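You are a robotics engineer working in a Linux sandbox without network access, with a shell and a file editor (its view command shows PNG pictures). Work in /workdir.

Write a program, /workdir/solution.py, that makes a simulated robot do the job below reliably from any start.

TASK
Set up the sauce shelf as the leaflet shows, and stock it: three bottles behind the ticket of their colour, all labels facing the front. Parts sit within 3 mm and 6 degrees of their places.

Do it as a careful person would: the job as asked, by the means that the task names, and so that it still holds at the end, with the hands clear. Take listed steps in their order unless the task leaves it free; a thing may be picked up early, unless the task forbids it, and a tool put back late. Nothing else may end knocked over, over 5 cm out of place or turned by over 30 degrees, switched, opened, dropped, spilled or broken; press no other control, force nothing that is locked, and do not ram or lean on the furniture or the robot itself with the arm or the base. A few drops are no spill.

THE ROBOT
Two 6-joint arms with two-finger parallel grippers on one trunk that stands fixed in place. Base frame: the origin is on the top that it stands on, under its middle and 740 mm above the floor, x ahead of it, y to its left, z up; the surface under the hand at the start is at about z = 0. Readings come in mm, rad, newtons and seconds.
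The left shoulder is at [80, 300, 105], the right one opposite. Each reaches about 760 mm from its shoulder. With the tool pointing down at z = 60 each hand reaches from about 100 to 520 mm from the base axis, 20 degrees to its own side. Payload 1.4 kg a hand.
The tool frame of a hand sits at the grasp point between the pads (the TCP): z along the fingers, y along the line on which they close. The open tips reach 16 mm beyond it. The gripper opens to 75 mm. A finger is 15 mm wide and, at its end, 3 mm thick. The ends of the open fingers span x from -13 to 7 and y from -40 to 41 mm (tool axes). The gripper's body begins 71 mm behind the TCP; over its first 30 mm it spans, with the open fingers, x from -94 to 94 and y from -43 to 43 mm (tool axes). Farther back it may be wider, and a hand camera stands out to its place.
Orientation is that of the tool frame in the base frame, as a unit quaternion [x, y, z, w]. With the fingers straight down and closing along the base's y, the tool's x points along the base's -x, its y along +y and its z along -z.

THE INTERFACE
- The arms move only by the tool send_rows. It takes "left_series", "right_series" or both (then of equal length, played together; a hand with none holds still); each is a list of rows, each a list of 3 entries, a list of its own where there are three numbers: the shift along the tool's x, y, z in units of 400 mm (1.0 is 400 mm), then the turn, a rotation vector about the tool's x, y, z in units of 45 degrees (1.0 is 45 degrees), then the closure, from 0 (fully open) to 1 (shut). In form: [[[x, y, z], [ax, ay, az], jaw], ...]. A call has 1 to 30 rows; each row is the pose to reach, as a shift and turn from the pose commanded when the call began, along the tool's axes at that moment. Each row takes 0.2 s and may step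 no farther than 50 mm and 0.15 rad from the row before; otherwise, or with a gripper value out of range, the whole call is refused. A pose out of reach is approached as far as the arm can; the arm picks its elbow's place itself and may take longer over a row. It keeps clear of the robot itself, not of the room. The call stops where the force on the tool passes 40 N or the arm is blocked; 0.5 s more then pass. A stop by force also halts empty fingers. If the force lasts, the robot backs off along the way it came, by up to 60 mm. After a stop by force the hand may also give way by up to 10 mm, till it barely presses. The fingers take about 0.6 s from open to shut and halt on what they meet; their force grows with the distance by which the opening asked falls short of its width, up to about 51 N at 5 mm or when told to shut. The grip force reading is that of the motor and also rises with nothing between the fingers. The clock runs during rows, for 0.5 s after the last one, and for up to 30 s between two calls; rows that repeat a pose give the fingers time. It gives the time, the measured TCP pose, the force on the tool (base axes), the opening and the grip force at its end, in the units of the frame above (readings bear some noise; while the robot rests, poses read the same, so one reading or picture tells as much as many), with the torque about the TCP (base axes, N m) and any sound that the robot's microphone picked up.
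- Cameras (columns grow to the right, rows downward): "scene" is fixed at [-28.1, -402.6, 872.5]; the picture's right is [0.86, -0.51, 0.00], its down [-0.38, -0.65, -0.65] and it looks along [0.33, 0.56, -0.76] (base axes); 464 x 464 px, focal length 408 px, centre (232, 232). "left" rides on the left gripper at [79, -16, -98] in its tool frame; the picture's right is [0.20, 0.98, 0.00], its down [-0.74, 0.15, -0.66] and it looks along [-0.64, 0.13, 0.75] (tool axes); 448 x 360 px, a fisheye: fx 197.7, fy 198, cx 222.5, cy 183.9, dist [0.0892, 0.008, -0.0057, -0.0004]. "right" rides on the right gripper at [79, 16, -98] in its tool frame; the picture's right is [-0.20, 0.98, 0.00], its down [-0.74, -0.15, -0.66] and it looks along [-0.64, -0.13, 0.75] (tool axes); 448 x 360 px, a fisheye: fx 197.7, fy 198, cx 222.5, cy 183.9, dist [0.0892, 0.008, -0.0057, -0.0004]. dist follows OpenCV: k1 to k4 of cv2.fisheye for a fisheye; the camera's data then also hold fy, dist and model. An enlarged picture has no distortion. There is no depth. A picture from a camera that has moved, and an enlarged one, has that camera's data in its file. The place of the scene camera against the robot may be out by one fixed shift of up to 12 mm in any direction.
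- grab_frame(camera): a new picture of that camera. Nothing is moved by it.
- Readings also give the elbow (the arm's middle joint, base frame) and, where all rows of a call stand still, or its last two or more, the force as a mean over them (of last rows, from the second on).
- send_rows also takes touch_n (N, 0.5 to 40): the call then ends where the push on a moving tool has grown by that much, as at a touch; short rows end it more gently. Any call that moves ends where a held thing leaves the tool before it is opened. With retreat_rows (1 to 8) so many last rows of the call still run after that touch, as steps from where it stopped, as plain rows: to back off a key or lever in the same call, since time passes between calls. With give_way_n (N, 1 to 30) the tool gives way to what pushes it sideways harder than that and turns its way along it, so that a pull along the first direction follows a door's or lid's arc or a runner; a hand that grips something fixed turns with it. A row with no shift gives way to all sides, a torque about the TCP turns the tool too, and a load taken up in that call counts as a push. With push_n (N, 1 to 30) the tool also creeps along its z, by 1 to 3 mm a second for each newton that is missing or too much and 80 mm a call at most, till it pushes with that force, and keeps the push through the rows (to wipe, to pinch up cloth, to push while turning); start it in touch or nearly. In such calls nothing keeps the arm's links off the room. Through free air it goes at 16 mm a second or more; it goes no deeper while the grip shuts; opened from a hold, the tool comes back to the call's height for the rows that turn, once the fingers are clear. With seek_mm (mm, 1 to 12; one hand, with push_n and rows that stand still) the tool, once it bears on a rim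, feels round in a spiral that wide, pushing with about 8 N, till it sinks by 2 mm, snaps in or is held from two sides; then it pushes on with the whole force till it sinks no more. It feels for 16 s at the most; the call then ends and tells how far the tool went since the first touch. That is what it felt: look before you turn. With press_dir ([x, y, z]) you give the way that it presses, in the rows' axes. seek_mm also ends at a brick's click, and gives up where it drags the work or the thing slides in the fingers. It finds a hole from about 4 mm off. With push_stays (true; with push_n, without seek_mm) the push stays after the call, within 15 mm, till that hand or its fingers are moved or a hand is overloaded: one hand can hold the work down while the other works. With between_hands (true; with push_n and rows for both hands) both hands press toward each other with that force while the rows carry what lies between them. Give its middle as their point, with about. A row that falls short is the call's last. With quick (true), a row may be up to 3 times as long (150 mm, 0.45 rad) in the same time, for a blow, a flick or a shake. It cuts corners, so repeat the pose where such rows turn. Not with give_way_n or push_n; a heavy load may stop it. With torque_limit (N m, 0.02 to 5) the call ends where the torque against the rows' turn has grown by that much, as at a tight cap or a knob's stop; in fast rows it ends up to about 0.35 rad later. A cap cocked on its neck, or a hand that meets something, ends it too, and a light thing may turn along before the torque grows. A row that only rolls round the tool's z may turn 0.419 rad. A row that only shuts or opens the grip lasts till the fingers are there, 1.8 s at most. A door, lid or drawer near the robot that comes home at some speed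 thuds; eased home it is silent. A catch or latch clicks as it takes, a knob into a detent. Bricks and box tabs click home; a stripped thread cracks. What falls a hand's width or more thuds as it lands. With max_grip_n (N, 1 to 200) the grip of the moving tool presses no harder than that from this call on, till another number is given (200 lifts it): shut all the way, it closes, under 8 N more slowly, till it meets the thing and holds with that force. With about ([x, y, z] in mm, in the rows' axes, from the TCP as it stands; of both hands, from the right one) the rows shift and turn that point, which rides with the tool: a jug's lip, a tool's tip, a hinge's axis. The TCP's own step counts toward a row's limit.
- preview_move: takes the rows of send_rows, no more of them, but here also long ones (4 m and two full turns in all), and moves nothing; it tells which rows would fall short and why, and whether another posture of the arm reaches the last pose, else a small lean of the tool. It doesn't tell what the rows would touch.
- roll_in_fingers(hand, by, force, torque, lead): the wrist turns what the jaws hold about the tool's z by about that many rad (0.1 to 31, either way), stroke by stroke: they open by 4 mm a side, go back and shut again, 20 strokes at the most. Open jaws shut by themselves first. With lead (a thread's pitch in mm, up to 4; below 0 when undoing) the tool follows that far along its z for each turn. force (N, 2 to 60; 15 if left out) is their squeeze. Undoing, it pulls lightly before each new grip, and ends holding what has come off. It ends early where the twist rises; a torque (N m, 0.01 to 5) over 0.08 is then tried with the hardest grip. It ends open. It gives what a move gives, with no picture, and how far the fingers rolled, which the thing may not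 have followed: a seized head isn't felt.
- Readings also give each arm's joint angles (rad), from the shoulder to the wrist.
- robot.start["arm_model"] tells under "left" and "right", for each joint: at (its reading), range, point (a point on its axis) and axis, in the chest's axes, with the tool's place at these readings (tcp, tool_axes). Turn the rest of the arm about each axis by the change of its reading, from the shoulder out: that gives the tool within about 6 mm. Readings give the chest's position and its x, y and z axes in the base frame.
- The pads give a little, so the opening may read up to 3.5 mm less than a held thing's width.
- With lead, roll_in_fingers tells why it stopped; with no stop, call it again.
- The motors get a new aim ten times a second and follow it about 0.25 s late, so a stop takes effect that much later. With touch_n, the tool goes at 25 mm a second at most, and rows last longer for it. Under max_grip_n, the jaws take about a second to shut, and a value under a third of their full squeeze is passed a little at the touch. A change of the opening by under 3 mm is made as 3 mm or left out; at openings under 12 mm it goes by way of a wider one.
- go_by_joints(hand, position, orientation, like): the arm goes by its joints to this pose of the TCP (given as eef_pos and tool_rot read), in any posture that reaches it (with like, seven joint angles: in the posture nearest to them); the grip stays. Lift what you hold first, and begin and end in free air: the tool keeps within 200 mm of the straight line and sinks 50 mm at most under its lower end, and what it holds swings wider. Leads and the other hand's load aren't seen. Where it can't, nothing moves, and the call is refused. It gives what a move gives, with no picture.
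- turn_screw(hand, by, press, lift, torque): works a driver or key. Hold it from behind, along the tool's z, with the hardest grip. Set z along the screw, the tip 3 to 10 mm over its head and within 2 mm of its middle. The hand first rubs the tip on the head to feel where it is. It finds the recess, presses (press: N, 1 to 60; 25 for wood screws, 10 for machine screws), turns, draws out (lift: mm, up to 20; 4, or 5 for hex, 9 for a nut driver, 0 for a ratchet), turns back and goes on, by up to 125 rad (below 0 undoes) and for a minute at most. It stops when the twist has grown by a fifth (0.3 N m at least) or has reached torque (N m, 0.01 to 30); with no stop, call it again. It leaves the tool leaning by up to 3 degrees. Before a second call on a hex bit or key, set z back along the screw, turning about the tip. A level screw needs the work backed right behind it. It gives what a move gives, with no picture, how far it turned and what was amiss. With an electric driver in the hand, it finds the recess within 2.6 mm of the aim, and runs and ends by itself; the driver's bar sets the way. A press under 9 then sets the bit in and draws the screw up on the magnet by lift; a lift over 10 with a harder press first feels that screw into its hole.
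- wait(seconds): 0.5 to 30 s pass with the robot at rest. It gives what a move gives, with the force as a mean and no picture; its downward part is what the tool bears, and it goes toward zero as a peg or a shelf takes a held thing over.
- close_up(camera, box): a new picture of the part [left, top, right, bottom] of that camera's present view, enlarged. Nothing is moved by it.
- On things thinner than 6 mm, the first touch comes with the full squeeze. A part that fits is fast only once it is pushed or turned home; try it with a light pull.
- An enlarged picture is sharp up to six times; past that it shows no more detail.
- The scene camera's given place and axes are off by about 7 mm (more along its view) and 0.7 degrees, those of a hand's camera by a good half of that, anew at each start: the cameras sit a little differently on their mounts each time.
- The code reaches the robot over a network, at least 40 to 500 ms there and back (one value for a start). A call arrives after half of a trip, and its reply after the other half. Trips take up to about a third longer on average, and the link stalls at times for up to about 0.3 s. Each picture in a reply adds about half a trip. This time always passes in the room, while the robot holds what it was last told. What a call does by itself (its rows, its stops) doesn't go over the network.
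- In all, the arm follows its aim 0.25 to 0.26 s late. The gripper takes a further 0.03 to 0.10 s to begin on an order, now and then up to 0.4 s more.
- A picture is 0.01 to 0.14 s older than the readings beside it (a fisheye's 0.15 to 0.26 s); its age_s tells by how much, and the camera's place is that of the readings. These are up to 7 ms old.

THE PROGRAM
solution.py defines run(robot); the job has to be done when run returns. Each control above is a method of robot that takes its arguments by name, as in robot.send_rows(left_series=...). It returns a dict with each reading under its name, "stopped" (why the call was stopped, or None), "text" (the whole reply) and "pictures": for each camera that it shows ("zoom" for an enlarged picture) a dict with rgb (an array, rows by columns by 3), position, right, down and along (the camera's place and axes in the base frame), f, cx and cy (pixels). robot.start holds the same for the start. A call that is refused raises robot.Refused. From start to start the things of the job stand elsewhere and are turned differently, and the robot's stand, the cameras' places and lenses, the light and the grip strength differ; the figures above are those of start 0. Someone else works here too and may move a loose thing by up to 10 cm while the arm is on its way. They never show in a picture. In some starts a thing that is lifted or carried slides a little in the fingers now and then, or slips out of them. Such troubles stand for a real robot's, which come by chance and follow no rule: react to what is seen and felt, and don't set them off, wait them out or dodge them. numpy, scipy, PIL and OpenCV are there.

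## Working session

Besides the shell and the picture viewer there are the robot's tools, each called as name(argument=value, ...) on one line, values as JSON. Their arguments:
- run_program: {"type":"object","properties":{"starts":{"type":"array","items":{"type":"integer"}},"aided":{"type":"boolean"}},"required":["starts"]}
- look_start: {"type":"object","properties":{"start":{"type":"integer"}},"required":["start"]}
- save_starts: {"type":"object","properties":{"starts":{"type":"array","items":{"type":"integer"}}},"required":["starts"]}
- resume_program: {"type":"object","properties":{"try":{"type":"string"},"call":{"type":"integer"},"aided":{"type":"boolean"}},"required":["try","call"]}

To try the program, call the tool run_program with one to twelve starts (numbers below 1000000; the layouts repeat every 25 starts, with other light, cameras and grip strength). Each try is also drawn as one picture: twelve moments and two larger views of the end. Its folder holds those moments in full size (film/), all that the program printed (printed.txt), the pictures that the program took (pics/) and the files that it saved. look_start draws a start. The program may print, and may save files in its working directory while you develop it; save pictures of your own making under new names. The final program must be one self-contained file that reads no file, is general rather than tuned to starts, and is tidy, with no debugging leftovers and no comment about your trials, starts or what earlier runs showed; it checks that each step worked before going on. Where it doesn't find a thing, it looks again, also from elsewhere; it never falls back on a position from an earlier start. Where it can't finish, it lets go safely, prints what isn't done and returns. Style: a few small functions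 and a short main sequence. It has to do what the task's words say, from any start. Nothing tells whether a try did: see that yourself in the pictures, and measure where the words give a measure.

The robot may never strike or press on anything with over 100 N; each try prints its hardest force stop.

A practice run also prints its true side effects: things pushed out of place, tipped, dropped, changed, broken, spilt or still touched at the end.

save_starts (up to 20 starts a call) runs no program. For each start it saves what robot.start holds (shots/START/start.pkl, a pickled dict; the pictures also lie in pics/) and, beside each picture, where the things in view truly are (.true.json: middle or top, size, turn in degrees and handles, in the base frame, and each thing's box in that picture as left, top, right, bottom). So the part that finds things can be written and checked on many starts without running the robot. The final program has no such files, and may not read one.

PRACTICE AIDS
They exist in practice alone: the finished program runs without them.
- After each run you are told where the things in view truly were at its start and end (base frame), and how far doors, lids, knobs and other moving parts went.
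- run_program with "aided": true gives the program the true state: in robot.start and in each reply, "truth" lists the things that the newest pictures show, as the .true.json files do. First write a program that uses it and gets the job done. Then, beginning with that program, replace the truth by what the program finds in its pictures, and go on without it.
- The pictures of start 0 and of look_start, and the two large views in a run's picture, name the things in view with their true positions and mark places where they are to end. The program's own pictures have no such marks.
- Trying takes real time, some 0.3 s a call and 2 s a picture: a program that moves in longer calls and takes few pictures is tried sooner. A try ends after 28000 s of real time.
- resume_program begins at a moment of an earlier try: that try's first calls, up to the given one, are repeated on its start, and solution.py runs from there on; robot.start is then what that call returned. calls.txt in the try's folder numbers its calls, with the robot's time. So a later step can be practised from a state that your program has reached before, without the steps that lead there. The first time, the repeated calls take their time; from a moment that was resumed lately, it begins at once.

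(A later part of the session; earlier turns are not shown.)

```bash
cd /workdir && cat src/job.py src/handle.py
```

```text
from handle import *

Goal = namedtuple("Goal", "name places")


def on_deck(cell, name, x, y, *yaws):
    return Goal(name, [Place(cell.deck, flat(x, y, rad(yaw), DECK_TOP)) for yaw in yaws])


def steps_of(cell):
    """The leaflet's steps; the goals within a step may be reached in any order."""
    yield [on_deck(cell, "divider", x, DIVIDER_Y, -90, 90) for x in DIVIDER_X]
    yield [on_deck(cell, "board", 0, BOARD_Y, 0, 180)]
    yield [Goal("header", [Place(board, flat(0, 0, np.pi * (board.local[0, 0] < 0), 2 * BOARD.boxes[0, 5] - POCKET))
                           for board in cell.named("board")])]
    yield [on_deck(cell, "fence", 0, FENCE_Y, 0, 180)]
    yield [on_deck(cell, colour + " ticket", x, TICKET_Y, 0) for colour, x in LANES.items()]
    for y in ROWS_Y:
        yield [on_deck(cell, colour + " bottle", x, y, 0) for colour, x in LANES.items()]


def fills(thing, goal, mm=2.8, degrees=5.0):
    return thing.shape.name == goal.name and any(
        thing.parent is place.parent and not moved(place.local, thing.on_parent, mm, degrees) for place in goal.places)


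def unfilled(cell, goals):
    """The goals that are still open; a thing that has been set there again and again may sit less exactly."""
    return [goal for goal in goals
            if not any(fills(t, goal, *np.array([2.8, 5.0]) * max(1, t.placings, 2 * t.done)) for t in cell.things)]


def loads_of(cell):
    return [arm.held for arm in cell.arms.values() if arm.held]


def candidates(cell, goal):
    """The things that could fill a goal: one in a hand, else one nearly there, else one that is on its way."""
    things = cell.named(goal.name)
    if loads_of(cell):
        return [t for t in things if t in loads_of(cell)]
    spare = [t for t in things if not t.done and (t.parent is not cell.deck or kind(t) != "divider")]
    return [t for t in things if fills(t, goal, 20, 180)] or [t for t in spare if t.relays or t.parent is cell.deck] or spare


def find_label(cell, bottle):
    """Looks at a bottle from one side after another until its label has been read."""
    point = middle_of(bottle)
    for angle in rad([0, 70, -70, 130, -130, 180]):
        arm, side = nearest_arm(cell, point - [0, 80, 0]), turn(2, angle)[:, 0]

        def liking(Q, rays):
            return rays @ side - 3 * abs(rays[:, 2] + 0.6) + 2 * in_sight(cell, point, point - 200 * rays, bottle)

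        if not bottle.labelled and look_from(cell, arm, point, 200, liking):
            glance(cell, arm, bottle)


def choose(cell, goals, luck):
    """The thing to move next and its legs. A load that can't go on goes back."""
    options = []
    for goal in goals:
        if goal.name.endswith("bottle") and not candidates(cell, goal) and not loads_of(cell):
            search_bottles(cell, [])
        for thing in candidates(cell, goal):
            if is_round(thing.shape) and not isinstance(thing.parent, Arm):
                find_label(cell, thing)
            options.append((thing, plan(cell, thing, goal.places, thing.relays < 3, luck)))
    if not any(legs for _, legs in options):
        options = [(thing, plan(cell, thing, [thing.home], False)) for thing in loads_of(cell)]
    options = [(thing, legs) for thing, legs in options if legs]
    if not options:
        raise Setback(f"no way was found to bring the {goals[0].name} to its place")
    return max(options, key=lambda option: worth(option[1]) + option[0].relays)


def look_at(cell, arm, thing):
    """Looks from above at a thing that sits on a block; tells whether it is there."""
    if not look_from(cell, arm, middle_of(thing), 240):
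        return False
    view_block(cell, arm, thing.parent)
    return glance(cell, arm, thing)


def find_dropped(cell, arm):
    """Looks for a load that has left the fingers."""
    thing, arm.held = arm.held, None
    if is_round(thing.shape):
        x, y, _ = at(inv(cell.deck.T), thing.T[:3, 3])
        thing.put(cell.deck, flat(x, y, 0, DECK_TOP), spread((8, 12, 0.5), (0.1, 0.1, 1)))
        thing.labelled = False
        if max(abs(x), abs(y)) > 110 or not look_at(cell, arm, thing):
            thing.put(None, flat(*thing.T[:2, 3], 0), on_bench(20, 1))
            find_again(cell, thing)
        return
    thing.put(*thing.home, SEATED)
    if not look_at(cell, arm, thing):
        cell.remove(thing)


def back_off(cell, arm):
    """Takes a hand up and out of whatever it has met."""
    if not arm.held:
        grip(cell, arm, np.clip(arm.gap + 12, arm.opening, 75))
    if room_of(cell, arm)(arm.q[None])[0] < 6:
        heights = [h for h in (45, 30, 15) if arm.ik(raised(arm.T, h))[1] > 0]
        glide(cell, arm, raised(arm.T, max(heights, default=5)), mm=8.0)


def recover(cell, trouble):
    """Gets the arms clear after a setback, and finds out where things are now."""
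    print("Setback:", trouble)
    for arm in sorted(cell.arms.values(), key=lambda arm: arm.held is not None):
        with contextlib.suppress(Setback):
            back_off(cell, arm)
            if arm.held and not holding(arm):
                find_dropped(cell, arm)
            if not arm.held:
                park(cell, arm)
    if isinstance(trouble, Missing):
        with contextlib.suppress(Setback):
            find_again(cell, trouble.thing)


def persist(cell, action, tries):
    """Does something; after a setback it gets clear and tries again. The action is told how often it has failed."""
    for setbacks in range(tries):
        try:
            return action(setbacks)
        except Setback as trouble:
            recover(cell, trouble)
            if setbacks == tries - 1:
                raise


def advance(cell, goals, setbacks):
    """Moves one thing to its goal, or toward it."""
    if unfilled(cell, goals):
        thing, legs = choose(cell, unfilled(cell, goals), min(0.2 * setbacks, 0.6))
        try:
            move(cell, thing, legs)
        except Setback:
            thing.setbacks += thing in loads_of(cell)
            raise
        thing.setbacks = 0
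        thing.relays += len(legs) > 1 or legs[0].put.place is thing.home
        thing.placings += any(fills(thing, goal, 20, 180) for goal in goals)


def set_up(cell):
    """Takes the leaflet's steps in their order, each until it is seen to be done."""
    for goals in steps_of(cell):
        for _ in range(10 * len(goals)):
            persist(cell, lambda setbacks: advance(cell, goals, setbacks), 7)
        if unfilled(cell, goals):
            raise Setback(f"the {unfilled(cell, goals)[0].name} does not stay in its place")
        for thing in cell.things:
            thing.done |= any(fills(thing, goal, 20, 180) for goal in goals)


def straighten(cell, setbacks):
    """Sets the board upright by its header, if it has come to lean in its slots."""
    (board,), (header,) = cell.named("board"), cell.named("header")
    holds = [h for arm in cell.arms.values() for h in holds_at(cell, header, place_of(header), arm, GRASPS["header"], False)]
    hold = max(holds, key=lambda hold: hold.ease * cell.rng.uniform(0.6 ** setbacks, 1))
    if not hold.ease:
        raise Setback("the header is out of reach")
    park(cell, cell.other(hold.arm))
    for _ in range(3):
        board.doubt(spread(0, (2, 0, 0)))
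        go_and_see(cell, header, hold)
        view_block(cell, hold.arm, cell.deck)
        if abs(at(inv(cell.deck.T), middle_of(header))[1] - BOARD_Y) < 1.6:
            return
        close_on(cell, header, hold)
        lean = at(inv(cell.deck.T), hold.arm.T[:3, 3])[1] - BOARD_Y
        settle(cell, hold.arm, pose(-lean * cell.deck.T[:3, 1]) @ hold.arm.T, [(0, 0, 0)])
        board.put(cell.deck, board.local, SEATED)
        open_and_leave(cell, header, hold)


def review(cell):
    """Looks the shelf over from two sides."""
    point = at(cell.deck.T, (0, 0, 100))
    for angle in (-0.6, 0.6):
        arm, ahead = nearest_arm(cell, point), cell.deck.T[:3, :3] @ turn(2, angle)[:, 1]
        if look_from(cell, arm, point, 280, lambda Q, rays: 2 * rays @ ahead - rays[:, 2]) and view_block(cell, arm, cell.deck):
            picture = cell.zoom(arm.side, np.vstack([corners_of(thing) for thing in cell.family(cell.deck)]))
            for thing in cell.family(cell.deck)[1:]:
                glance(cell, arm, thing, picture)


def lay_down(cell, arm):
    """Puts a load back; failing that, lowers it as far as there is room and lets go."""
    with contextlib.suppress(Setback):
        for leg in plan(cell, arm.held, [arm.held.home], False):
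            put_down(cell, leg.put)
    if arm.held:
        Q, margin = arm.ik(np.array([raised(arm.T, height) for height in range(0, -300, -5)]))
        follow(cell, arm, Q[:max(1, np.argmin((margin > 0) & (room_of(cell, arm)(Q) > -3)))], 8.0)
        cell.remove(arm.held)
        arm.held = None
        grip(cell, arm, arm.gap + 12)
        back_off(cell, arm)


def stand_down(cell):
    """Ends with both hands empty and clear, and tells what is not done."""
    for arm in sorted(cell.arms.values(), key=lambda arm: arm.held is None):
        with contextlib.suppress(Setback):
            if arm.held:
                lay_down(cell, arm)
            park(cell, arm)
    left = [goal.name for goals in steps_of(cell) for goal in unfilled(cell, goals)]
    print("Not in place: " + ", ".join(left) if left else "The shelf is set up and stocked.")


def run(robot):
    cell = Cell(robot)
    try:
        for arm in cell.arms.values():
            rise(cell, arm)
        persist(cell, lambda setbacks: survey(cell), 3)
        set_up(cell)
        persist(cell, lambda setbacks: straighten(cell, setbacks), 3)
        review(cell)
        set_up(cell)
    except Setback as trouble:
        print("Given up:", trouble)
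    stand_down(cell)
from plan import *

CLOSING = spread((0.5, 2.0, 0.5), (2.0, 0.5, 2.0))
SLIDE = spread((5.0, 0.2, 5.0), (0.3, 4.0, 0.3))
SHOVED = np.diag(spread((6, 6, 0), (0, 0, 2.5)))
UNSEATED = np.diag(spread((0.5, 0.5, 4.0), (2.0, 2.0, 0.2)))
BESIDE = sorted(itertools.product((0, 2.5, -2.5, 5, -5), (0, 0.8, -0.8, 1.6, -1.6)), key=lambda p: np.hypot(p[0], 3.3 * p[1]))


class Missing(Setback):
    """A thing, or the block that it sits on, is not seen where it was."""

    def __init__(self, thing):
        while isinstance(thing.parent, Frame):
            thing = thing.parent
        super().__init__(f"the {thing.shape.name} is not where it was")
        self.thing = thing


def in_tool_axes(thing, sigma):
    """A doubt about a held thing that is given in the axes of the tool."""
    return adjoint(inv(thing.on_parent)) * sigma


def slack_of(thing):
    """How a thing may have shifted unseen."""
    if isinstance(thing.parent, Arm):
        return in_tool_axes(thing, SLIDE)
    return SHOVED if is_round(thing.shape) or not thing.parent else UNSEATED


def glance(cell, arm, thing, picture=None):
    """Locates a thing in an enlarged picture; tells whether it was found."""
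    picture = picture or cell.zoom(arm.side, corners_of(thing))
    found = cell.locate(picture, thing, slack=slack_of(thing), count=14)
    if found and is_round(thing.shape):
        read_label(cell, picture, thing)
    return found


def view_block(cell, arm, block):
    """Locates a thing with all that sits on it in a whole picture."""
    return cell.locate(cell.snap(arm.side), block, whole=True, slack=slack_of(block))


def moved(before, now, mm, degrees):
    off = untwist(inv(before) @ now)
    return norm(off[:3]) > mm or norm(off[3:]) > rad(degrees)


def holding(arm):
    """Whether the fingers stand as far apart as the grasp asks; on a cap they may rest on the shoulder at first."""
    width = arm.grasp.width
    return max(width - 4.5, 1.2) < arm.gap < width + (6.0 if width > 30 else 2.5)


def go_and_see(cell, thing, hold):
    """Takes the open hand to just outside a thing, and makes sure of where that is."""
    arm, planned = hold.arm, thing.T
    arm.opening = opening_for(thing, hold.grasp, False)
    travel(cell, arm, arm.ik(planned @ hold.outside)[0])
    seen = isinstance(thing.parent, Frame) and view_block(cell, arm, thing.parent)
    if not glance(cell, arm, thing) and not seen:
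        raise Missing(thing)
    if moved(planned, thing.T, 14, 12):
        raise Setback(f"the {thing.shape.name} has moved")


def close_on(cell, thing, hold):
    arm, tool = hold.arm, thing.T @ hold.grasp.tool
    glide(cell, arm, thing.T @ hold.outside, tool, mm=10.0)
    settle(cell, arm, tool, within=2.0, tries=2)
    arm.grasp = hold.grasp
    grip(cell, arm, 0)
    if not holding(arm):
        grip(cell, arm, opening_for(thing, hold.grasp, False))
        glide(cell, arm, thing.T @ hold.outside)
        raise Setback(f"the fingers did not close well on the {thing.shape.name}")


def pick_up(cell, thing, hold):
    """Takes hold of a thing; returns where it was."""
    go_and_see(cell, thing, hold)
    close_on(cell, thing, hold)
    arm, start = hold.arm, thing.T
    if not isinstance(thing.parent, Arm):
        thing.home = place_of(thing)
    arm.held = thing
    thing.move_onto(arm)
    # The pads centre the thing between them and lay it flat.
    thing.doubt(in_tool_axes(thing, CLOSING))
    centred = twist(untwist(thing.local @ hold.grasp.tool) * [1, 0, 1, 0, 1, 0]) @ inv(hold.grasp.tool)
    cell.belief.pin(arm, thing, centred, (adjoint(centred) / spread(0.4, 0.5)[:, None])[1::2])
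    return start


def lift_out(cell, arm, start, hold):
    """Draws the load out of its place; if it jams, it is set back."""
    thing = arm.held
    steps = start @ hold.way[::-1] @ inv(thing.on_parent)
    for T in steps[1:-1]:
        glide(cell, arm, T, mm=7.0)
        if T[2, 3] - arm.T[2, 3] > 5:
            nudge(cell, arm, T)
        if T[2, 3] - arm.T[2, 3] > 5:
            glide(cell, arm, steps[0], mm=7.0)
            let_go(cell, hold)
            raise Setback(f"the {thing.shape.name} jams")
    glide(cell, arm, steps[-1])


def tool_for(arm, hold, height, beside=(0, 0)):
    """The tool's pose that has its load so high over its place, leaning as on its way."""
    foot = pose(feet_of(arm.held).mean(0))
    steps = inv(foot) @ hold.way[::-1] @ foot
    lean = np.interp(height, steps[:, 2, 3], np.arcsin(steps[:, 2, 1]))
    return pose_of(hold.place) @ foot @ pose((*beside, height), turn(0, lean)) @ inv(foot) @ inv(arm.held.on_parent)


def feet_off(thing, place):
    """How far the thing's feet are from where they belong, in the axes of the place."""
    return carry(inv(pose_of(place)) @ thing.T, feet_of(thing)) - feet_of(thing)


def look_at_feet(cell, arm, hold):
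    """Locates the load and what it goes onto in one picture."""
    thing, parent, feet = arm.held, hold.place.parent, feet_of(arm.held)
    around = feet.mean(0) + [(x, y, 0) for x in (-55, 55) for y in (-35, 35)]
    points = np.vstack([feet, feet + (0, 0, 118 if is_round(thing.shape) else 45), around])
    picture = cell.zoom(arm.side, np.vstack([carry(T, points) for T in (thing.T, pose_of(hold.place))]))
    cell.locate(picture, parent, whole=True, slack=UNSEATED if parent.parent else None)
    glance(cell, arm, thing, picture)


def lower(cell, arm, hold, start, end):
    """Shifts the command down the load's way; the soft joints turn what is left of it into a light push."""
    Q = arm.ik(np.array([tool_for(arm, hold, height) for height in np.linspace(start, end, 3 + int(abs(start - end) / 3))]))[0]
    play(cell, arm, arm.command + Q[1:] - Q[0])


def insert(cell, arm, hold):
    """Lowers a plate into its slots, or the header onto the board; if it bears on the rim, it is tried again."""
    thing, depth, trim = arm.held, depth_at(arm.held, hold.place), 0.0
    hover, top = depth + 2.5, depth + min(14, hold.way[0, 2, 3] - depth + 2)
    for attempt, beside in enumerate(BESIDE[:1] * 2 + BESIDE):
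        for again in range(3):
            trim = swoop(cell, arm, tool_for(arm, hold, top, beside), tool_for(arm, hold, hover, beside), trim)
            if not again and (attempt < 3 or attempt % 4 == 0):
                look_at_feet(cell, arm, hold)
            if (abs(feet_off(thing, hold.place) - (*beside, hover)) < (1.2, 0.6, 2.2)).all():
                break
        lower(cell, arm, hold, feet_off(thing, hold.place)[:, 2].max(), depth - 9)
        if feet_off(thing, hold.place)[:, 2].max() < depth - 4.5:
            lower(cell, arm, hold, depth - 9, -2.0)
            look_at_feet(cell, arm, hold)
            if (abs(feet_off(thing, hold.place)) < (4, 3, 0.45 * depth)).all():
                return
            glide(cell, arm, *(tool_for(arm, hold, height) for height in (depth - 7, hover + 4)), mm=7.0)
    raise Setback(f"the {thing.shape.name} did not go in")


def stand(cell, arm, hold):
    """Lowers a bottle until it stands."""
    thing, trim = arm.held, 0.0
    for attempt in range(5 if hold.place.parent else 0):
        beside = (0, 0 if attempt else hold.way[-2, 1, 3])
        trim = swoop(cell, arm, tool_for(arm, hold, 9, beside), tool_for(arm, hold, 4, beside), trim)
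        if attempt < 2:
            look_at_feet(cell, arm, hold)
        if (abs(feet_off(thing, hold.place).mean(0) - (0, 0, 4)) < (1.3, 1.0, 3)).all():
            break
    lower(cell, arm, hold, min(feet_off(thing, hold.place)[:, 2].mean(), 15), -4.0)
    if feet_off(thing, hold.place)[:, 2].mean() > 5:
        raise Setback(f"the {thing.shape.name} did not come down")


def bring_over(cell, hold):
    """Carries the load to where its way into a place starts, and looks at it there."""
    arm, thing, parent = hold.arm, hold.arm.held, hold.place.parent
    planned, before = pose_of(hold.place), thing.on_parent
    travel(cell, arm, arm.ik(planned @ hold.way[0] @ inv(before))[0])
    if parent and not view_block(cell, arm, parent):
        if view_block(cell, arm, parent.parent or parent) is False and not thing.setbacks:
            raise Missing(parent)
    glance(cell, arm, thing)
    if not holding(arm) or moved(before, thing.on_parent, 14, 10) or moved(planned, pose_of(hold.place), 14, 6):
        raise Setback(f"the {thing.shape.name} or its place has shifted")


def open_and_leave(cell, thing, hold):
    arm = hold.arm
    outside = arm.T @ inv(hold.grasp.tool) @ hold.outside
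    arm.held = None
    play(cell, arm, [arm.read])
    grip(cell, arm, opening_for(thing, hold.grasp, True))
    glide(cell, arm, outside, mm=10.0)


def let_go(cell, hold):
    """Leaves the load in its place and looks at how it sits."""
    arm, thing, place = hold.arm, hold.arm.held, hold.place
    if is_round(thing.shape):
        local = inv(place.parent.T) @ thing.T if place.parent else thing.T
        thing.put(place.parent, flat(*local[:2, 3], yaw_of(local), place.local[2, 3]), spread((1.5, 1.5, 0.5), (0.1, 0.1, 1.5)))
    else:
        thing.put(*place, spread((0.5, 0.5, 0.3), (2.0, 0.2, 0.3)))
    open_and_leave(cell, thing, hold)
    if place.parent:
        cell.locate(cell.snap(arm.side), place.parent)
    glance(cell, arm, thing)


def put_down(cell, hold):
    """Sets the load in its place."""
    arm, thing, place = hold.arm, hold.arm.held, hold.place
    bring_over(cell, hold)
    clear = [step for step in hold.way if at(step, feet_of(thing).mean(0))[2] > feet_of(thing)[0, 2] + depth_at(thing, place)]
    glide(cell, arm, *pose_of(place) @ np.array(clear) @ inv(thing.on_parent), mm=10.0)
    (stand if is_round(thing.shape) else insert)(cell, arm, hold)
    let_go(cell, hold)


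def move(cell, thing, legs):
    """Carries out the first of the legs; if it ends in the air, the other hand takes the thing over."""
    pick, put = legs[0]
    park(cell, cell.other(pick.arm))
    if not pick.arm.held:
        lift_out(cell, pick.arm, pick_up(cell, thing, pick), pick)
    if len(legs) > 1 and kind(thing) not in ("bottle", "ticket"):
        bring_over(cell, put)
        pick_up(cell, thing, legs[1].pick)
        open_and_leave(cell, thing, put)
        park(cell, put.arm)
    else:
        put_down(cell, put)
```

```bash
cd /workdir && cat src/plan.py src/motion.py
```

```text
from survey import *

# A place is a pose on a parent (None is the bench). Grasps are poses of the tool on a thing, each with
# the width between the pads and the poses that the tool can back off to. A way is a list of poses
# that lead into a place, in its axes. A hold is a grasp at one place, and a leg joins two holds.
Place = namedtuple("Place", "parent local")
Grasp = namedtuple("Grasp", "tool width exits merit")
Hold = namedtuple("Hold", "ease arm grasp place outside way")
Leg = namedtuple("Leg", "pick put")


def kind(thing):
    return thing.shape.name.split()[-1]


def opening_for(thing, grasp, letting_go):
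    return grasp.width + (7.0 if letting_go else 15.0) + 10 * (thing.shape is BOARD)


def feet_of(thing):
    """The points with which a thing first meets its place."""
    boxes = thing.shape.boxes
    boxes = boxes[boxes[:, 2] - boxes[:, 5] < (boxes[:, 2] - boxes[:, 5]).min() + 1]
    return np.vstack([boxes[:, :3] + boxes[:, 3:6] * (side, 0, -1) for side in (-1, 1)])


def depth_at(thing, place):
    """How deep a thing sits in what it stands on."""
    if kind(thing) == "header" and place.parent:
        return POCKET if place.parent.shape is BOARD else RACK_TOP - place.local[2, 3]
    return -feet_of(thing)[0, 2]


def place_of(thing):
    return Place(thing.parent, thing.on_parent)


def pose_of(place):
    return place.parent.T @ place.local if place.parent else place.local


def trial_grasps(shape):
    """Rows of x, z, heading, lean, width and merit."""
    if is_round(shape):
        return [(0, 114, heading, lean, 2 * CAP_RADIUS, 1 - abs(lean - 25) / 300)
                for heading in range(0, 360, 10) for lean in (-30, -20, -10, 0, 10, 20, 30, 35, 40, 45, 50, 60)]
    half, thick, top = shape.boxes[0, 3:6] * [1, 2, 2]
    depths = {"header": (1, 6, 14, 26), "board": (10, 30, 55, 85, 110, 125)}.get(shape.name, (7,))
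    by_faces = [(x * half, top - depth, heading, lean, thick, 1 - 0.3 * abs(x) - abs(lean - 15) / 400)
                for x in (-0.88, -0.6, -0.3, 0, 0.3, 0.6, 0.88) if abs(x) * half < half - 10
                for depth in depths for heading in (0, 180) for lean in range(-60, 101, 10)]
    by_edges = [(0, top - depth, heading, lean, 2 * half, 0.4 + depth / 100)
                for depth in (0, 6) for heading in (-90, 90) for lean in (-10, 0, 10, 20)]
    return by_faces + by_edges * ("ticket" in shape.name)


def exit_along(shape, tool, direction):
    """Where the open hand is clear of a thing after moving that way, if it is not in its own way."""
    poses = pose(np.outer(np.arange(0.0, 125, 10), direction)) @ tool
    hand = np.vstack([PALM, BRACKET * [1, 0, 1, 1]])
    free = (distances(carry(poses, hand[:, :3]), np.eye(4), shape.boxes) - hand[:, 3]).min(1) > 8
    clear = distances(carry(poses, FINGER[:, :3] * [1, 0, 1]), np.eye(4), shape.boxes).min(1) > 10
    clear[:3] = False
    return poses[clear.argmax()] if clear.any() and free[:clear.argmax() + 1].all() else None


def grasps_for(shape):
    """The grasps in which the pads lie well on a thing and the rest of the hand is clear of it."""
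    grasps = []
    for x, z, heading, lean, width, merit in trial_grasps(shape):
        tool = pose((x, 0, z), tool_axes(rad(heading), rad(lean)))
        exits = [exit_along(shape, tool, direction) for direction in (-tool[:3, 2], UP, (np.sign(x), 0, 0.2))]
        exits = [T for T in exits if T is not None]
        if exits and distances(at(tool, (0, 0, 8))[None], np.eye(4), shape.boxes) < 1:
            grasps.append(Grasp(tool, width, np.array((exits * 3)[:3]), merit))
    return grasps


GRASPS = {shape.name: grasps_for(shape) for shape in (DIVIDER, FENCE, BOARD, HEADER, *TICKETS.values(), *BOTTLES.values())}


def load_room(cell, thing, poses):
    """How far a thing at each of these poses stays from the others."""
    points = carry(poses, outline(thing.shape))
    solids = [(t.T, t.shape.boxes) for t in cell.things if t is not thing] + list(cell.bounds.values())
    return np.min([distances(points, T, boxes).min(-1) for T, boxes in solids
                   if (abs(carry(inv(T), poses[:, :3, 3])[:, None] - boxes[:, :3]) < boxes[:, 3:6] + 220).all(2).any()]
                  + [np.full(len(poses), 99.0)], 0)


def way_of(thing, steps):
    """Poses from rows of how far a thing's foot is to the back and up, and how many degrees it leans."""
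    foot, steps = pose(feet_of(thing).mean(0)), np.array(steps, float)
    return foot @ pose(np.c_[0 * steps[:, 0], steps[:, :2]], turn(0, rad(steps[:, 2]))) @ inv(foot)


def ways_to(cell, thing, place):
    """The ways into or out of a place that the thing fits through, each with its merit."""
    depth, parent = depth_at(thing, place), place.parent.shape.name if place.parent else None
    aside = {"board": 14, "fence": -10, "ticket": -5, "header": -16}.get(kind(thing), 0) * np.sign(place.local[0, 0])
    if is_round(thing.shape) and parent:
        ways = [(merit - abs(tilt) / 60, [(-ahead - 15, 66, tilt), (-ahead, 55, tilt * (ahead > 20)),
                                          (-ahead, 10, tilt * ahead / 200), (-min(ahead, 4), 9, 0)])
                for merit, ahead in ((1.0, 24), (0.93, 48), (0.85, 95), (0.6, -1)) for tilt in (0, -12, 12)
                if place.local[1, 3] - ahead > ROWS_Y[-1] - 6]
    elif is_round(thing.shape):
        ways = [(1.0, [(0, 140, 0), (0, 14, 0)]), (0.9, [(0, 24, 0), (0, 14, 0)])]
    elif parent is None:
        return [(1.0, np.array([np.eye(4)] * 2))]
    else:
        ways = [(merit, [(aside * (parent != "rack"), depth + up, 0), (0, depth + min(up - 1, 14), 0)])
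                for merit, up in ((1.0, 50), (0.96, 24), (0.88, 9))]
        # Tabs that are nearly out of their slots have room to lean.
        ways += [(0.9 - abs(tilt) / 25, [(0, depth + 11, 1.5 * tilt), (0, depth + 3, tilt), (0, depth - 7, 0.4 * tilt), (0, depth - 14, 0.1 * tilt)])
                 for tilt in (-7, -3.5, -2, 2, 3.5, 7) if thing.shape is BOARD and (parent == "rack" or tilt * place.local[0, 0] < 3)]
    ways = [(merit, way_of(thing, [*steps, (0, 0, 0)])) for merit, steps in ways]
    least, checked = -3.5 if is_round(thing.shape) else 0.5, 2 if thing.shape is BOARD else -1
    return [(merit, way) for merit, way in ways if load_room(cell, thing, pose_of(place) @ way[:checked]).min() > least]


def reach_ease(arm, tools, exact=True):
    """How well the arm gets to tool poses; for exact work it should not be nearly straight."""
    Q, margin = arm.ik(tools)
    return np.minimum(ramp(margin, -0.02, 0.14), ramp(Q[..., 2], 0.5, 1.25).clip(0.12)) if exact else ramp(margin, -0.02, 0.06)


def holds_at(cell, thing, place, arm, grasps, letting_go, other_at=None):
    """For each grasp, how easily the hand gets at a thing in a place and moves it in or out."""
    T, ways, holds = pose_of(place), ways_to(cell, thing, place), []
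    for _, alike in itertools.groupby(grasps, lambda grasp: grasp.width):
        alike = list(alike)
        tools, exits = np.array([g.tool for g in alike]), np.array([g.exits for g in alike]).swapaxes(0, 1)
        room = Room(cell, arm, opening_for(thing, alike[0], letting_go), skip=[thing],
                    other_at=PARKED[cell.other(arm).side] if other_at is None else other_at)
        best = [Hold(0.0, arm, grasp, place, None, None) for grasp in alike]

        def ease_of(poses, so_far, exact):
            ease = np.minimum(so_far, reach_ease(arm, T @ poses, exact))
            ease[ease > 0] = np.minimum(ease[ease > 0], ramp(room(arm.ik(T @ poses[ease > 0])[0]), -2.0, 4.0))
            return ease

        for merit, way in ways:
            ease = np.array([merit * hold.grasp.merit > hold.ease for hold in best], float)
            for i, step in enumerate(way[::-1]):
                ease = ease_of(step @ tools, ease, i == 0 and way[0, 2, 2] > 0.9999)
            outside = pose(exits[..., :3, 3], way[0, :3, :3] @ exits[..., :3, :3])
            outs = np.array([ease_of(poses, ease, False) * (1 - 0.02 * i) for i, poses in enumerate(outside)])
            best = [max(hold, Hold(merit * hold.grasp.merit * outs[out, i], arm, hold.grasp, place, outside[out, i], way),
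                        key=lambda hold: hold.ease) for i, (hold, out) in enumerate(zip(best, outs.argmax(0)))]
        holds += best
    return holds


def joints_at(hold, step):
    return hold.arm.ik(pose_of(hold.place) @ hold.way[step] @ hold.grasp.tool)[0]


def worth(legs):
    """How promising a plan is: every hold should be easy, the last above all, and the ways few and short."""
    ease = np.sqrt(np.prod([hold.ease for leg in legs for hold in leg]) * legs[-1].put.ease) * 0.7 ** (len(legs) - 1)
    return ease and ease * (1 - sum(way_length(*(joints_at(hold, 0) for hold in leg)) for leg in legs) / 9000)


def has_route(cell, thing, leg):
    """Whether the arm can get from where the thing has been lifted to where it starts down."""
    arm, grasp = leg.pick.arm, leg.pick.grasp
    room = Room(cell, arm, grasp.width, Load(thing.shape, inv(grasp.tool)), [thing], PARKED[cell.other(arm).side])
    return route(room, *(joints_at(hold, 0) for hold in leg), cell.rng, (250,)) is not None


def some_of(cell, holds, count):
    """A varied choice among the better holds."""
    eases = np.array([hold.ease for hold in holds])
    return [holds[i] for i in sorted(np.argsort(-eases * cell.rng.uniform(0, 1, len(holds)) ** 2)[:count]) if eases[i] > 0]


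def also_at(cell, thing, place, holds, letting_go, other_at=None):
    """The grasps of these holds at another place: pairs of the hold there and the hold that it came from."""
    return [pair for arm, own in ((arm, [h for h in holds if h.arm is arm]) for arm in cell.arms.values()) if own
            for pair in zip(holds_at(cell, thing, place, arm, [h.grasp for h in own], letting_go, other_at), own)]


def best_at(cell, thing, place, holds, letting_go, other_at=None, luck=0.1):
    pairs = also_at(cell, thing, place, holds, letting_go, other_at)
    return max(pairs, key=lambda pair: pair[0].ease * pair[1].ease * cell.rng.uniform(1 - luck, 1))


def halfway_places(cell, thing):
    """Where a grasp could be changed: the bench for a bottle, a free slot for a ticket, else the air."""
    if kind(thing) == "ticket":
        slots = [(cell.holder, x, 0, HOLDER_TOP) for x in IN_HOLDER] + [(cell.deck, x, TICKET_Y, DECK_TOP) for x in LANES.values()]
        return [Place(parent, flat(x, y, yaw, z)) for parent, x, y, z in slots for yaw in (0, np.pi)
                if all(norm(at(parent.T, (x, y, z)) - t.T[:3, 3]) > 20 for t in cell.named("ticket") if t is not thing)]
    if is_round(thing.shape):
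        spots = np.array([*itertools.product(np.arange(130, 520, 30.0), np.arange(-330, 560, 30.0), [0]), thing.T[:3, 3] * [1, 1, 0]])
        spots, tilts = spots[~taken_by(cell, 45, thing)(spots)], [0]
    else:
        spots, tilts = np.array(list(itertools.product((230, 300, 370), (-120, -40, 40, 120), (130, 170, 220)))), (-25, 0, 25)
    turns = (turn(2, rad(np.arange(0, 360, 15)))[:, None] @ turn(1, rad(tilts))).reshape(-1, 3, 3)
    return [Place(None, T) for T in pose(spots[:, None], turns).reshape(-1, 4, 4)]


def relays(cell, thing, picks, puts):
    """Pairs of legs with a change of grasp between them."""
    picks, puts, places, found = some_of(cell, picks, 40), some_of(cell, puts, 40), halfway_places(cell, thing), []
    poses, in_air = np.array([pose_of(place) for place in places]), kind(thing) not in ("bottle", "ticket")
    promise = np.prod([np.max([h.ease * h.grasp.merit * reach_ease(h.arm, poses @ h.grasp.tool)
                               * reach_ease(h.arm, raised(poses @ h.grasp.tool, 50), False) for h in holds], 0)
                       for holds in (picks, puts)], 0)
    order = np.argsort(-promise * (cell.rng.uniform(0.8, 1, len(poses)) - norm(poses[:, :2, 3] - thing.T[:2, 3]) / 3000))[:1200]
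    if in_air:
        order = order[load_room(cell, thing, poses[order]) > 35]
    for i in order[:70]:
        put, pick = best_at(cell, thing, places[i], picks, True, luck=0.8 if in_air else 0.1)
        if put.ease:
            onward = best_at(cell, thing, places[i], puts, False, joints_at(put, -1) if in_air else None)
            if in_air and onward[0].ease:
                put, _ = best_at(cell, thing, places[i], [pick], True, joints_at(onward[0], -1))
            found.append([Leg(pick, put), Leg(*onward)])
        if sum(worth(legs) > 0.45 * promise.max() ** 0.75 for legs in found) > 3:
            break
    return found


def first_with_route(cell, thing, options, least=0.0):
    options = sorted((legs for legs in options if worth(legs) > least), key=worth, reverse=True)
    return next((legs for legs in options[:3] + options[3::6][:4] if all(has_route(cell, thing, leg) for leg in legs)), [])


def present_hold(arm):
    """The hold that an arm has on its load, which may have slid since it was taken."""
    tool, grasp = inv(arm.held.on_parent), arm.grasp
    grasp = grasp._replace(tool=tool, exits=tool @ inv(grasp.tool) @ grasp.exits)
    return Hold(1.0, arm, grasp, Place(None, arm.held.T), None, np.array([np.eye(4)] * 2))


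def plan(cell, thing, places, may_relay=True, luck=0.0):
    """The legs that bring a thing to one of the places; none if no way is found. Luck varies the choice."""
    grasps = [g._replace(merit=g.merit * cell.rng.uniform(1 - luck, 1)) for g in GRASPS[thing.shape.name]]

    def holds(place, letting_go):
        return [h for arm in cell.arms.values() for h in holds_at(cell, thing, place, arm, grasps, letting_go) if h.ease]

    picks = [present_hold(thing.parent)] if isinstance(thing.parent, Arm) else holds(place_of(thing), False)
    legs = first_with_route(cell, thing, [[Leg(pick, put)] for place in places for put, pick in also_at(cell, thing, place, picks, True)])
    least = worth(legs) * 0.5 ** thing.setbacks if legs else 0.0
    if not may_relay or least > 0.5:
        return legs
    sides = [(picks, [hold for place in places for hold in holds(place, True)])]
    if kind(thing) not in ("bottle", "ticket"):
        sides = [([h for h in picks if h.arm is arm], [h for h in sides[0][1] if h.arm is not arm]) for arm in cell.arms.values()]
    for these, those in sides:
        if these and those and 0.55 * max(hold.ease for hold in these) ** 0.5 * max(hold.ease for hold in those) > least:
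            better = first_with_route(cell, thing, relays(cell, thing, these, those), least)
            legs, least = (better, worth(better)) if better else (legs, least)
    return legs
from room import *

STIFFNESS = np.array([80.0, 80.0, 80.0, 10.0, 10.0, 10.0]) * 1000
DRAG = np.array([4.0, 10.0, 10.0, 10.0, 9.0, 7.0]) / 1000
PARKED = {"left": np.array([1.0, -0.3, 1.47, 1.42, 0, 0]), "right": np.array([-1.0, -0.3, 1.47, 1.42, 0, 0])}


class Setback(Exception):
    """A step did not work out."""


def load_of(arm):
    return Load(arm.held.shape, arm.held.on_parent) if arm.held else None


def room_of(cell, arm, skip=()):
    return Room(cell, arm, max(arm.gap, arm.opening), load_of(arm), skip)


def commands_for(arm, Q):
    """The commands that bring the soft joints to Q, with what the hand carries."""
    commands = Q - arm.error
    if arm.held:
        middle = arm.held.on_parent @ [*arm.held.shape.boxes[0, :3], 1]
        heights = (fk(arm.side, Q[..., None, :] + 1e-4 * np.eye(7, 6, -1)) @ middle)[..., 2]
        commands = commands + WEIGHTS.get(arm.held.shape.name, 0.0) * (heights[..., 1:] - heights[..., :1]) * 1e4 / STIFFNESS
    return commands


def strain(arm):
    """How far each joint trails its command."""
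    return arm.command - commands_for(arm, arm.q)


def order(cell, control, **arguments):
    try:
        return cell.take(control(**arguments))
    except cell.robot.Refused as why:
        raise Setback(f"a move was refused ({why})") from why


def jump(cell, arm, command):
    T = fk(arm.side, command)
    order(cell, cell.robot.go_by_joints, hand=arm.side, position=T[:3, 3].tolist(), like=joints_to(arm.side, command.tolist()),
          orientation=Rotation.from_matrix(T[:3, :3]).as_quat().tolist())
    arm.command = command


def play(cell, arm, commands):
    """Sends commanded joint angles as rows."""
    commands = np.clip(commands, LOW + 0.002, HIGH - 0.002)
    for chunk in np.split(commands, range(22, len(commands), 22)):
        steps = [untwist(T) for T in inv(fk(arm.side, arm.command)) @ fk(arm.side, chunk)]
        rows = [[(x[:3] / 400).tolist(), (x[3:] / rad(45)).tolist(), 1 - arm.opening / 75] for x in steps]
        reply = order(cell, cell.robot.send_rows, **{arm.side + "_series": rows})
        arm.command = chunk[-1]
        lag = norm(jacobian(arm.side, arm.q)[:3] @ strain(arm))
        trouble = reply["stopped"] or "out of reach" * ("out of reach" in reply["text"]) or "held back" * int(lag > 36)
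        if trouble:
            arm.command = np.clip(arm.read, LOW + 0.002, HIGH - 0.002)
            with contextlib.suppress(Setback):
                jump(cell, arm, arm.command)
            raise Setback(f"the {arm.side} arm stopped short ({trouble})")


def grip(cell, arm, opening, rows=1):
    arm.opening = float(opening)
    play(cell, arm, [arm.command] * rows)


def follow(cell, arm, path, mm=36.0):
    """Moves through joint positions, so many mm a row, with a soft start and end and a lead for friction."""
    path = [arm.q, *path]
    dense = np.vstack([np.linspace(a, b, 2 + int(way_length(a, b) / 5)) for a, b in zip(path, path[1:])])
    T = fk(arm.side, dense)
    turned = Rotation.from_matrix((inv(T[:-1]) @ T[1:])[:, :3, :3]).magnitude()
    done = np.r_[0, np.cumsum(np.maximum(norm(np.diff(T[:, :3, 3], axis=0)) / mm, turned / 0.115))]
    count = int(done[-1] + 3)
    pace = np.cumsum(np.minimum(np.minimum(np.arange(count), np.arange(count)[::-1]) * 0.35 + 0.3, 1))
    share = np.r_[pace / pace[-1], 1]
    Q = np.array([np.interp(share * done[-1], done, column) for column in dense.T]).T
    turns = np.clip(4 * np.diff(Q, axis=0, prepend=[arm.q]), -0.008, 0.008)
    leads = itertools.accumulate(turns, lambda lead, more: np.clip(lead + more, -DRAG, DRAG), initial=strain(arm))
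    play(cell, arm, commands_for(arm, Q) + list(leads)[1:])


def straight(start, end):
    x = untwist(inv(start) @ end)
    return [start @ twist(x * share) for share in np.linspace(0, 1, 2 + int(norm(x[:3]) / 10))[1:]]


def glide(cell, arm, *poses, mm=14.0):
    """Moves the tool along straight lines."""
    poses = [arm.T, *poses]
    Q, margin = arm.ik(np.array([T for a, b in zip(poses, poses[1:]) for T in straight(a, b)]))
    if margin.min() < -0.03:
        raise Setback(f"a pose is out of the {arm.side} arm's reach")
    follow(cell, arm, Q, mm)


def nudge(cell, arm, T, mm=6.0):
    """Moves a short way to T, leaning on the joints' friction as hard as it has taken so far."""
    goal = arm.ik(T)[0]
    free = commands_for(arm, goal)
    command = free + np.clip(arm.command + goal - arm.q - free, -0.035, 0.035)
    play(cell, arm, np.linspace(arm.command, command, 2 + int(way_length(arm.command, command) / mm))[1:])


def settle(cell, arm, T, points=((0, 0, 0), (50, 0, 0)), within=1.0, tries=3):
    """Nudges until these points of the tool are where they are at pose T."""
    for _ in range(tries):
        if (norm(carry(T, points) - carry(arm.T, points)) > within).any():
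            nudge(cell, arm, T)


def swoop(cell, arm, start, goal, trim):
    """Backs off to start and goes on to goal. Every joint takes a run-up, so that it drags alike each time.

    The trim is added to the commands; the one that would have been right is returned."""
    a, b = arm.ik(np.array([start, goal]))[0]
    side = np.where(a - b > -0.004, 1, -1)
    a, top, b = commands_for(arm, np.array([a, b + side * np.maximum(abs(a - b), 2 * DRAG + 0.004), b]))
    end = b - side * DRAG + trim
    play(cell, arm, [(arm.command + a) / 2, a, top, *np.linspace(top, end, 6), end])
    return np.clip(strain(arm) + side * DRAG, -0.02, 0.02)


def travel(cell, arm, q, skip=()):
    path = route(room_of(cell, arm, skip), arm.q, q, cell.rng)
    if path is None:
        raise Setback(f"no free way for the {arm.side} arm")
    follow(cell, arm, path)


def park(cell, arm):
    if abs(arm.read - PARKED[arm.side]).max() > 0.06:
        travel(cell, arm, PARKED[arm.side] + arm.error)


def rise(cell, arm):
    """Takes the arm from where it starts up and back, before anything is known of the bench."""
    pan, start = arm.read[0], fk(arm.side, arm.read)[:3, 3]
    jump(cell, arm, ik(arm.side, pose(start + [0, 0, 45], tool_axes(pan, 0.15)))[0])
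    glide(cell, arm, pose(start + [0, 0, 145], tool_axes(pan, 0.65)), mm=30)
    follow(cell, arm, [np.r_[pan, PARKED[arm.side][1:]]])


def viewpoints(cell, arm, point, distance, liking):
    """Free joint positions from which the hand's camera sees a point, the best first."""
    pan = np.arctan2(*(point - BASE[arm.side])[1::-1])
    Q = cell.rng.uniform([pan - 0.9, -1.0, 0.6, 0.2, -0.9, -1.9], [pan + 0.9, 1.2, 2.7, 1.45, 0.9, 1.9], (30000, 6))
    Q = Q[((Q - arm.error > LOW + 0.06) & (Q - arm.error < HIGH - 0.06)).all(1)]
    T = arm.fk(Q)
    eyes = (T @ arm.camera.on_parent)[:, :3, 3]
    rays, far = point - eyes, norm(point - eyes)
    facing = (T[:, :3, :3] @ [-0.35, 0, 0.937] * rays).sum(1) / far
    score = 10 * facing - abs(far - distance) / 120 + liking(Q, rays / far[:, None])
    Q = Q[np.argsort(-score + 9 * (facing < 0.9))[:400]]
    return Q[room_of(cell, arm)(Q) > 12]


def look_from(cell, arm, point, distance=260, liking=lambda Q, rays: -rays[:, 2]):
    """Takes the hand to where its camera sees the point well."""
    park(cell, cell.other(arm))
    for q in viewpoints(cell, arm, np.asarray(point, float), distance, liking)[:4]:
        path = route(room_of(cell, arm), arm.q, q, cell.rng, (250,))
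        if path is not None:
            follow(cell, arm, path)
            return True
    return False
```

```bash
cd /workdir && cat build.py tmp/recorder.py; cat tmp/mock.py
```

```text
"""Concatenates src/*.py into solution.py.  python build.py [dev main_module]"""
import re, sys
ORDER = "geo shapes belief sight body label room motion survey plan handle job".split()
import os
def text(name):
    s = open(f"/workdir/src/{name}.py").read()
    return re.sub(r"^from (%s) import \*\n+" % "|".join(ORDER), "", s, flags=re.M).rstrip() + "\n"
parts = [text(n) for n in ORDER if os.path.exists(f"/workdir/src/{n}.py")]
head = open("/workdir/src/head.txt").read() if os.path.exists("/workdir/src/head.txt") else ""
out = head + "\n\n".join(parts)
if len(sys.argv) > 1:
    out += "\n\n" + open("/workdir/tmp/recorder.py").read()
    for extra in sys.argv[2:]:
        out += "\n\n" + open(extra).read()
open("/workdir/solution.py", "w").write(out)
print(len(out.splitlines()), "lines")
# ---- development only
import pickle as _pk, time as _tm, sys as _sys, traceback as _tb
_LOG = open("log.pkl", "wb")
_N = [0, 0.0]
_SAY = open("say.txt", "w")
def _state(cell):
    ix = {id(t): i for i, t in enumerate(cell.things)}
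    fr = lambda f: dict(part=f.part, local=f.local, name=f.shape.name if f.shape else None, white=getattr(f, "white", None),
                        extra={k: v for k, v in vars(f).items() if k not in ("belief", "shape", "part", "parent", "local", "white", "home")},
                        home=f.home and (ix.get(id(f.home.parent)), f.home.local),
                        parent=None if f.parent is None else getattr(f.parent, "side", ix.get(id(f.parent))))
    return dict(x=cell.belief.x.copy(), P=cell.belief.P.copy(), things=[fr(t) for t in cell.things], cams={k: fr(c) for k, c in cell.cameras.items()},
                bounds=dict(cell.bounds), arms={s: dict(read=a.read, gap=a.gap, grasp=a.grasp and tuple(a.grasp), command=a.command, opening=a.opening, held=ix.get(id(a.held))) for s, a in cell.arms.items()})
def _dump(**k):
    _pk.dump(dict(k, call=_N[0], clock=_N[1]), _LOG); _LOG.flush()
def say(*a):
    a = [str(x).replace("np.float64", "").replace("array", "") for x in a]
    print(f"[{_N[0]} {_N[1]:.0f}s c{_tm.process_time():.0f}]", *a, flush=True, file=_SAY)
def mark(cell):
    _dump(kind="mark", state=_state(cell)); say("MARK")
class _Rec:
    def __init__(s, robot):
        s.r, s.start, s.Refused, s.last = robot, robot.start, robot.Refused, None
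        _dump(kind="start", reply=dict(robot.start))
    def __getattr__(s, name):
        def call(**k):
            _N[0] += 1
            r = getattr(s.r, name)(**k); _N[1] = r.get("clock", _N[1]); s.last = r
            _dump(kind="call", name=name, args=k, reply={a: b for a, b in r.items() if a != "pictures"})
            if r.get("stopped") or "out of reach" in r["text"]: say("STOP", r.get("stopped"), [l for l in r["text"].split("\n") if "reach" in l])
            if "sound" in r["text"] or "heard" in r["text"]: say("SOUND", [l for l in r["text"].split("\n") if "sound" in l or "heard" in l])
            return r
        return call
_init, _snap, _locate, _match = Cell.__init__, Cell.snap, Cell.locate, Cell.match
def _i(s, robot): _init(s, _Rec(robot)); _CELL.append(s)
_CELL = []
def _s(s, name, box=None):
    p = _snap(s, name, box); r = s.robot.last
    _dump(kind="snap", cam=name, box=box, data=r["pictures"][name if box is None else "zoom"], truth=r.get("truth"), state=_state(s), by=[f.name for f in _tb.extract_stack()[-5:-1]])
    return p
def _m(s, *a, **k): m = _match(s, *a, **k); s.last = getattr(s, "last", []) + [(m.count, round(m.share, 2))]; return m
def _l(s, picture, thing, *a, **k):
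    s.last = []; before = inv(picture.camera.T) @ thing.T; ok = _locate(s, picture, thing, *a, **k); e = untwist(inv(before) @ inv(picture.camera.T) @ thing.T)
    say("   locate", thing.shape.name, "ok" if ok else "NO", s.last, e[:3].round(1), np.degrees(e[3:]).round(1)); return ok
Cell.__init__, Cell.snap, Cell.locate, Cell.match = _i, _s, _l, _m
np.set_printoptions(precision=2, suppress=True, linewidth=200)
def _after(name, f, before=None):
    g = globals().get(name)
    def w(*a, **k):
        if before: before(*a, **k)
        r = g(*a, **k); f(r, *a, **k); return r
    globals()[name] = w
def _hold(h): return (h.arm.side[0], round(h.ease, 2), h.grasp.tool[:3, 3].round(), round(np.degrees(np.arctan2(-h.grasp.tool[2, 0], -h.grasp.tool[2, 2]))), round(h.grasp.width), h.way[0, 1:3, 3].round())
def _deg(x): return (x * [1, 1, 1, 57.3, 57.3, 57.3]).round(1)
_H = [None]
_after("choose", lambda r, *a: say("PLAN", r[0].shape.name, [_hold(h) for leg in r[1] for h in leg]), lambda cell, *a: mark(cell))
_after("insert", lambda *a: None, lambda cell, arm, hold: _H.__setitem__(0, hold))
_after("swoop", lambda r, cell, arm, *a: say("swoop", feet_off(arm.held, _H[0].place)[[0, -1]].round(1).tolist(), (r * 1000).round()))
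_after("lower", lambda r, cell, arm, hold, a, b: say("lower", b, feet_off(arm.held, hold.place)[[0, -1]].round(1).tolist()))
_after("look_at_feet", lambda r, cell, arm, hold: say("feet", feet_off(arm.held, hold.place)[[0, -1]].round(1).tolist()))
_after("stand", lambda r, cell, arm, hold: say("stood", feet_off(arm.held, hold.place).round(1).tolist()))
_after("pick_up", lambda r, cell, thing, hold: say("HELD gap", hold.arm.gap, _deg(untwist(thing.local @ hold.grasp.tool))))
_after("let_go", lambda r, cell, hold: say("SITS", _H[1].shape.name, _deg(untwist(inv(hold.place.local) @ _H[1].on_parent))), lambda cell, hold: _H.__setitem__(slice(1, 2), [hold.arm.held]))
_after("recover", lambda *a: None, lambda cell, trouble: (say("SETBACK", trouble), cell.snap("scene")))
_after("review", lambda r, cell: [say("REVIEW", t.shape.name, _deg(untwist(t.on_parent))) for t in cell.family(cell.deck)[1:]], mark)
def _wrap(run):
    def go(robot):
        try: run(robot)
        except Exception as e: say('CRASH', _tb.format_exc())
        else: say("FINISHED")
        finally:
            if _CELL:
                _CELL[0].snap("scene"); _dump(kind="end", state=_state(_CELL[0]))
                for t in _CELL[0].things: say("END", t.shape.name, t.T[:3, 3].round(1), round(np.degrees(yaw_of(t.T)), 1))
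    return go
if "run" in globals(): run = _wrap(run)
"""dry run of set_up with a kinematic robot and no vision: python tmp/mock.py layouts"""
import sys; sys.path.insert(0,'/workdir/tmp')
from f2 import *
import job,handle,body,motion
class Mock:
    class Refused(Exception): pass
    def __init__(s,c): s.c=c; s.cmd={k:a.read.copy() for k,a in c.arms.items()}; s.q=dict(s.cmd); s.gap={k:75. for k in BASE}; s.n=0; s.rows=0; s.pics=0; s.worst=[0,0]
    def reply(s):
        s.n+=1; r={'stopped':None,'text':''}
        for k in BASE: r[k+'_joint angles']=joints_to(k,s.q[k]); r[k+'_finger_gap']=s.gap[k]
        return r
    def go_by_joints(s,hand,like,**k): s.q[hand]=s.cmd[hand]=joints_of(hand,like); return s.reply()
    def send_rows(s,**k):
        (n,rows),=k.items(); h=n[:-7]; T0=last=fk(h,s.cmd[h]); assert 1<=len(rows)<=30; s.rows+=len(rows); json.dumps(rows)
        for a,b,j in rows:
            T=T0@twist(np.r_[np.array(a)*400,np.array(b)*rad(45)]); x=untwist(inv(last)@T); last=T; assert 0<=j<=1
            a=s.c.arms[h]; q=ik(h,T)[0]; q=q-(commands_for(a,q+a.error)-q); f=DRAG*s.c.rng.uniform(.8,1.2,6); s.q[h]=np.clip(s.q[h],q-f,q+f)
            s.worst=np.maximum(s.worst,[norm(x[:3]),norm(x[3:])])
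        s.cmd[h]=ik(h,T)[0]; s.gap[h]=75*(1-j) if j<1 else s.c.arms[h].grasp.width-.5
        return s.reply()
    def grab_frame(s,camera,box=None):
        s.pics+=1; p=s.start['pictures'][camera]; return {'pictures':{camera:p,'zoom':p}}
    close_up=grab_frame
body.Cell.locate=lambda *a,**k:True
handle.read_label=lambda *a:True
_c=job.choose
def choose(c,*a):
    t,legs=_c(c,*a); OUT.append(kind(t)[0].upper()+desc(legs,t)); return t,legs
job.choose=choose
if os.environ.get('V'):
    _l=handle.lower
    def lower(c,a,h,x,y):
        print('before',feet_off(a.held,h.place)[[0,-1]].round(1).tolist(),a.q.round(2)); _l(c,a,h,x,y); print(y,feet_off(a.held,h.place)[[0,-1]].round(1).tolist(),a.q.round(2))
    handle.lower=lower
for st in map(int,sys.argv[1:]):
    c=world(st); m=Mock(c); m.start=c.robot.start; c.robot=m; OUT=[]; t0=time.time(); c.belief.P*=0.01
    for a in c.arms.values(): a.command=a.read
    for b in c.named('bottle'): b.labelled=True
    if os.environ.get('N'):
        import itertools; _s=getattr(job,'_s',job.steps_of); job._s=_s; job.steps_of=lambda c:itertools.islice(_s(c),int(os.environ['N']))
    try:
        job.set_up(c)
        if not os.environ.get('N'): job.straighten(c,0); job.review(c); job.set_up(c); job.stand_down(c)
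    except Setback as e: OUT.append('FAILED '+str(e))
    print(st,' '.join(OUT),'calls',m.n,'rows',m.rows,'pics',m.pics,m.worst.round(3),f'{time.time()-t0:.0f}s',flush=True)
```

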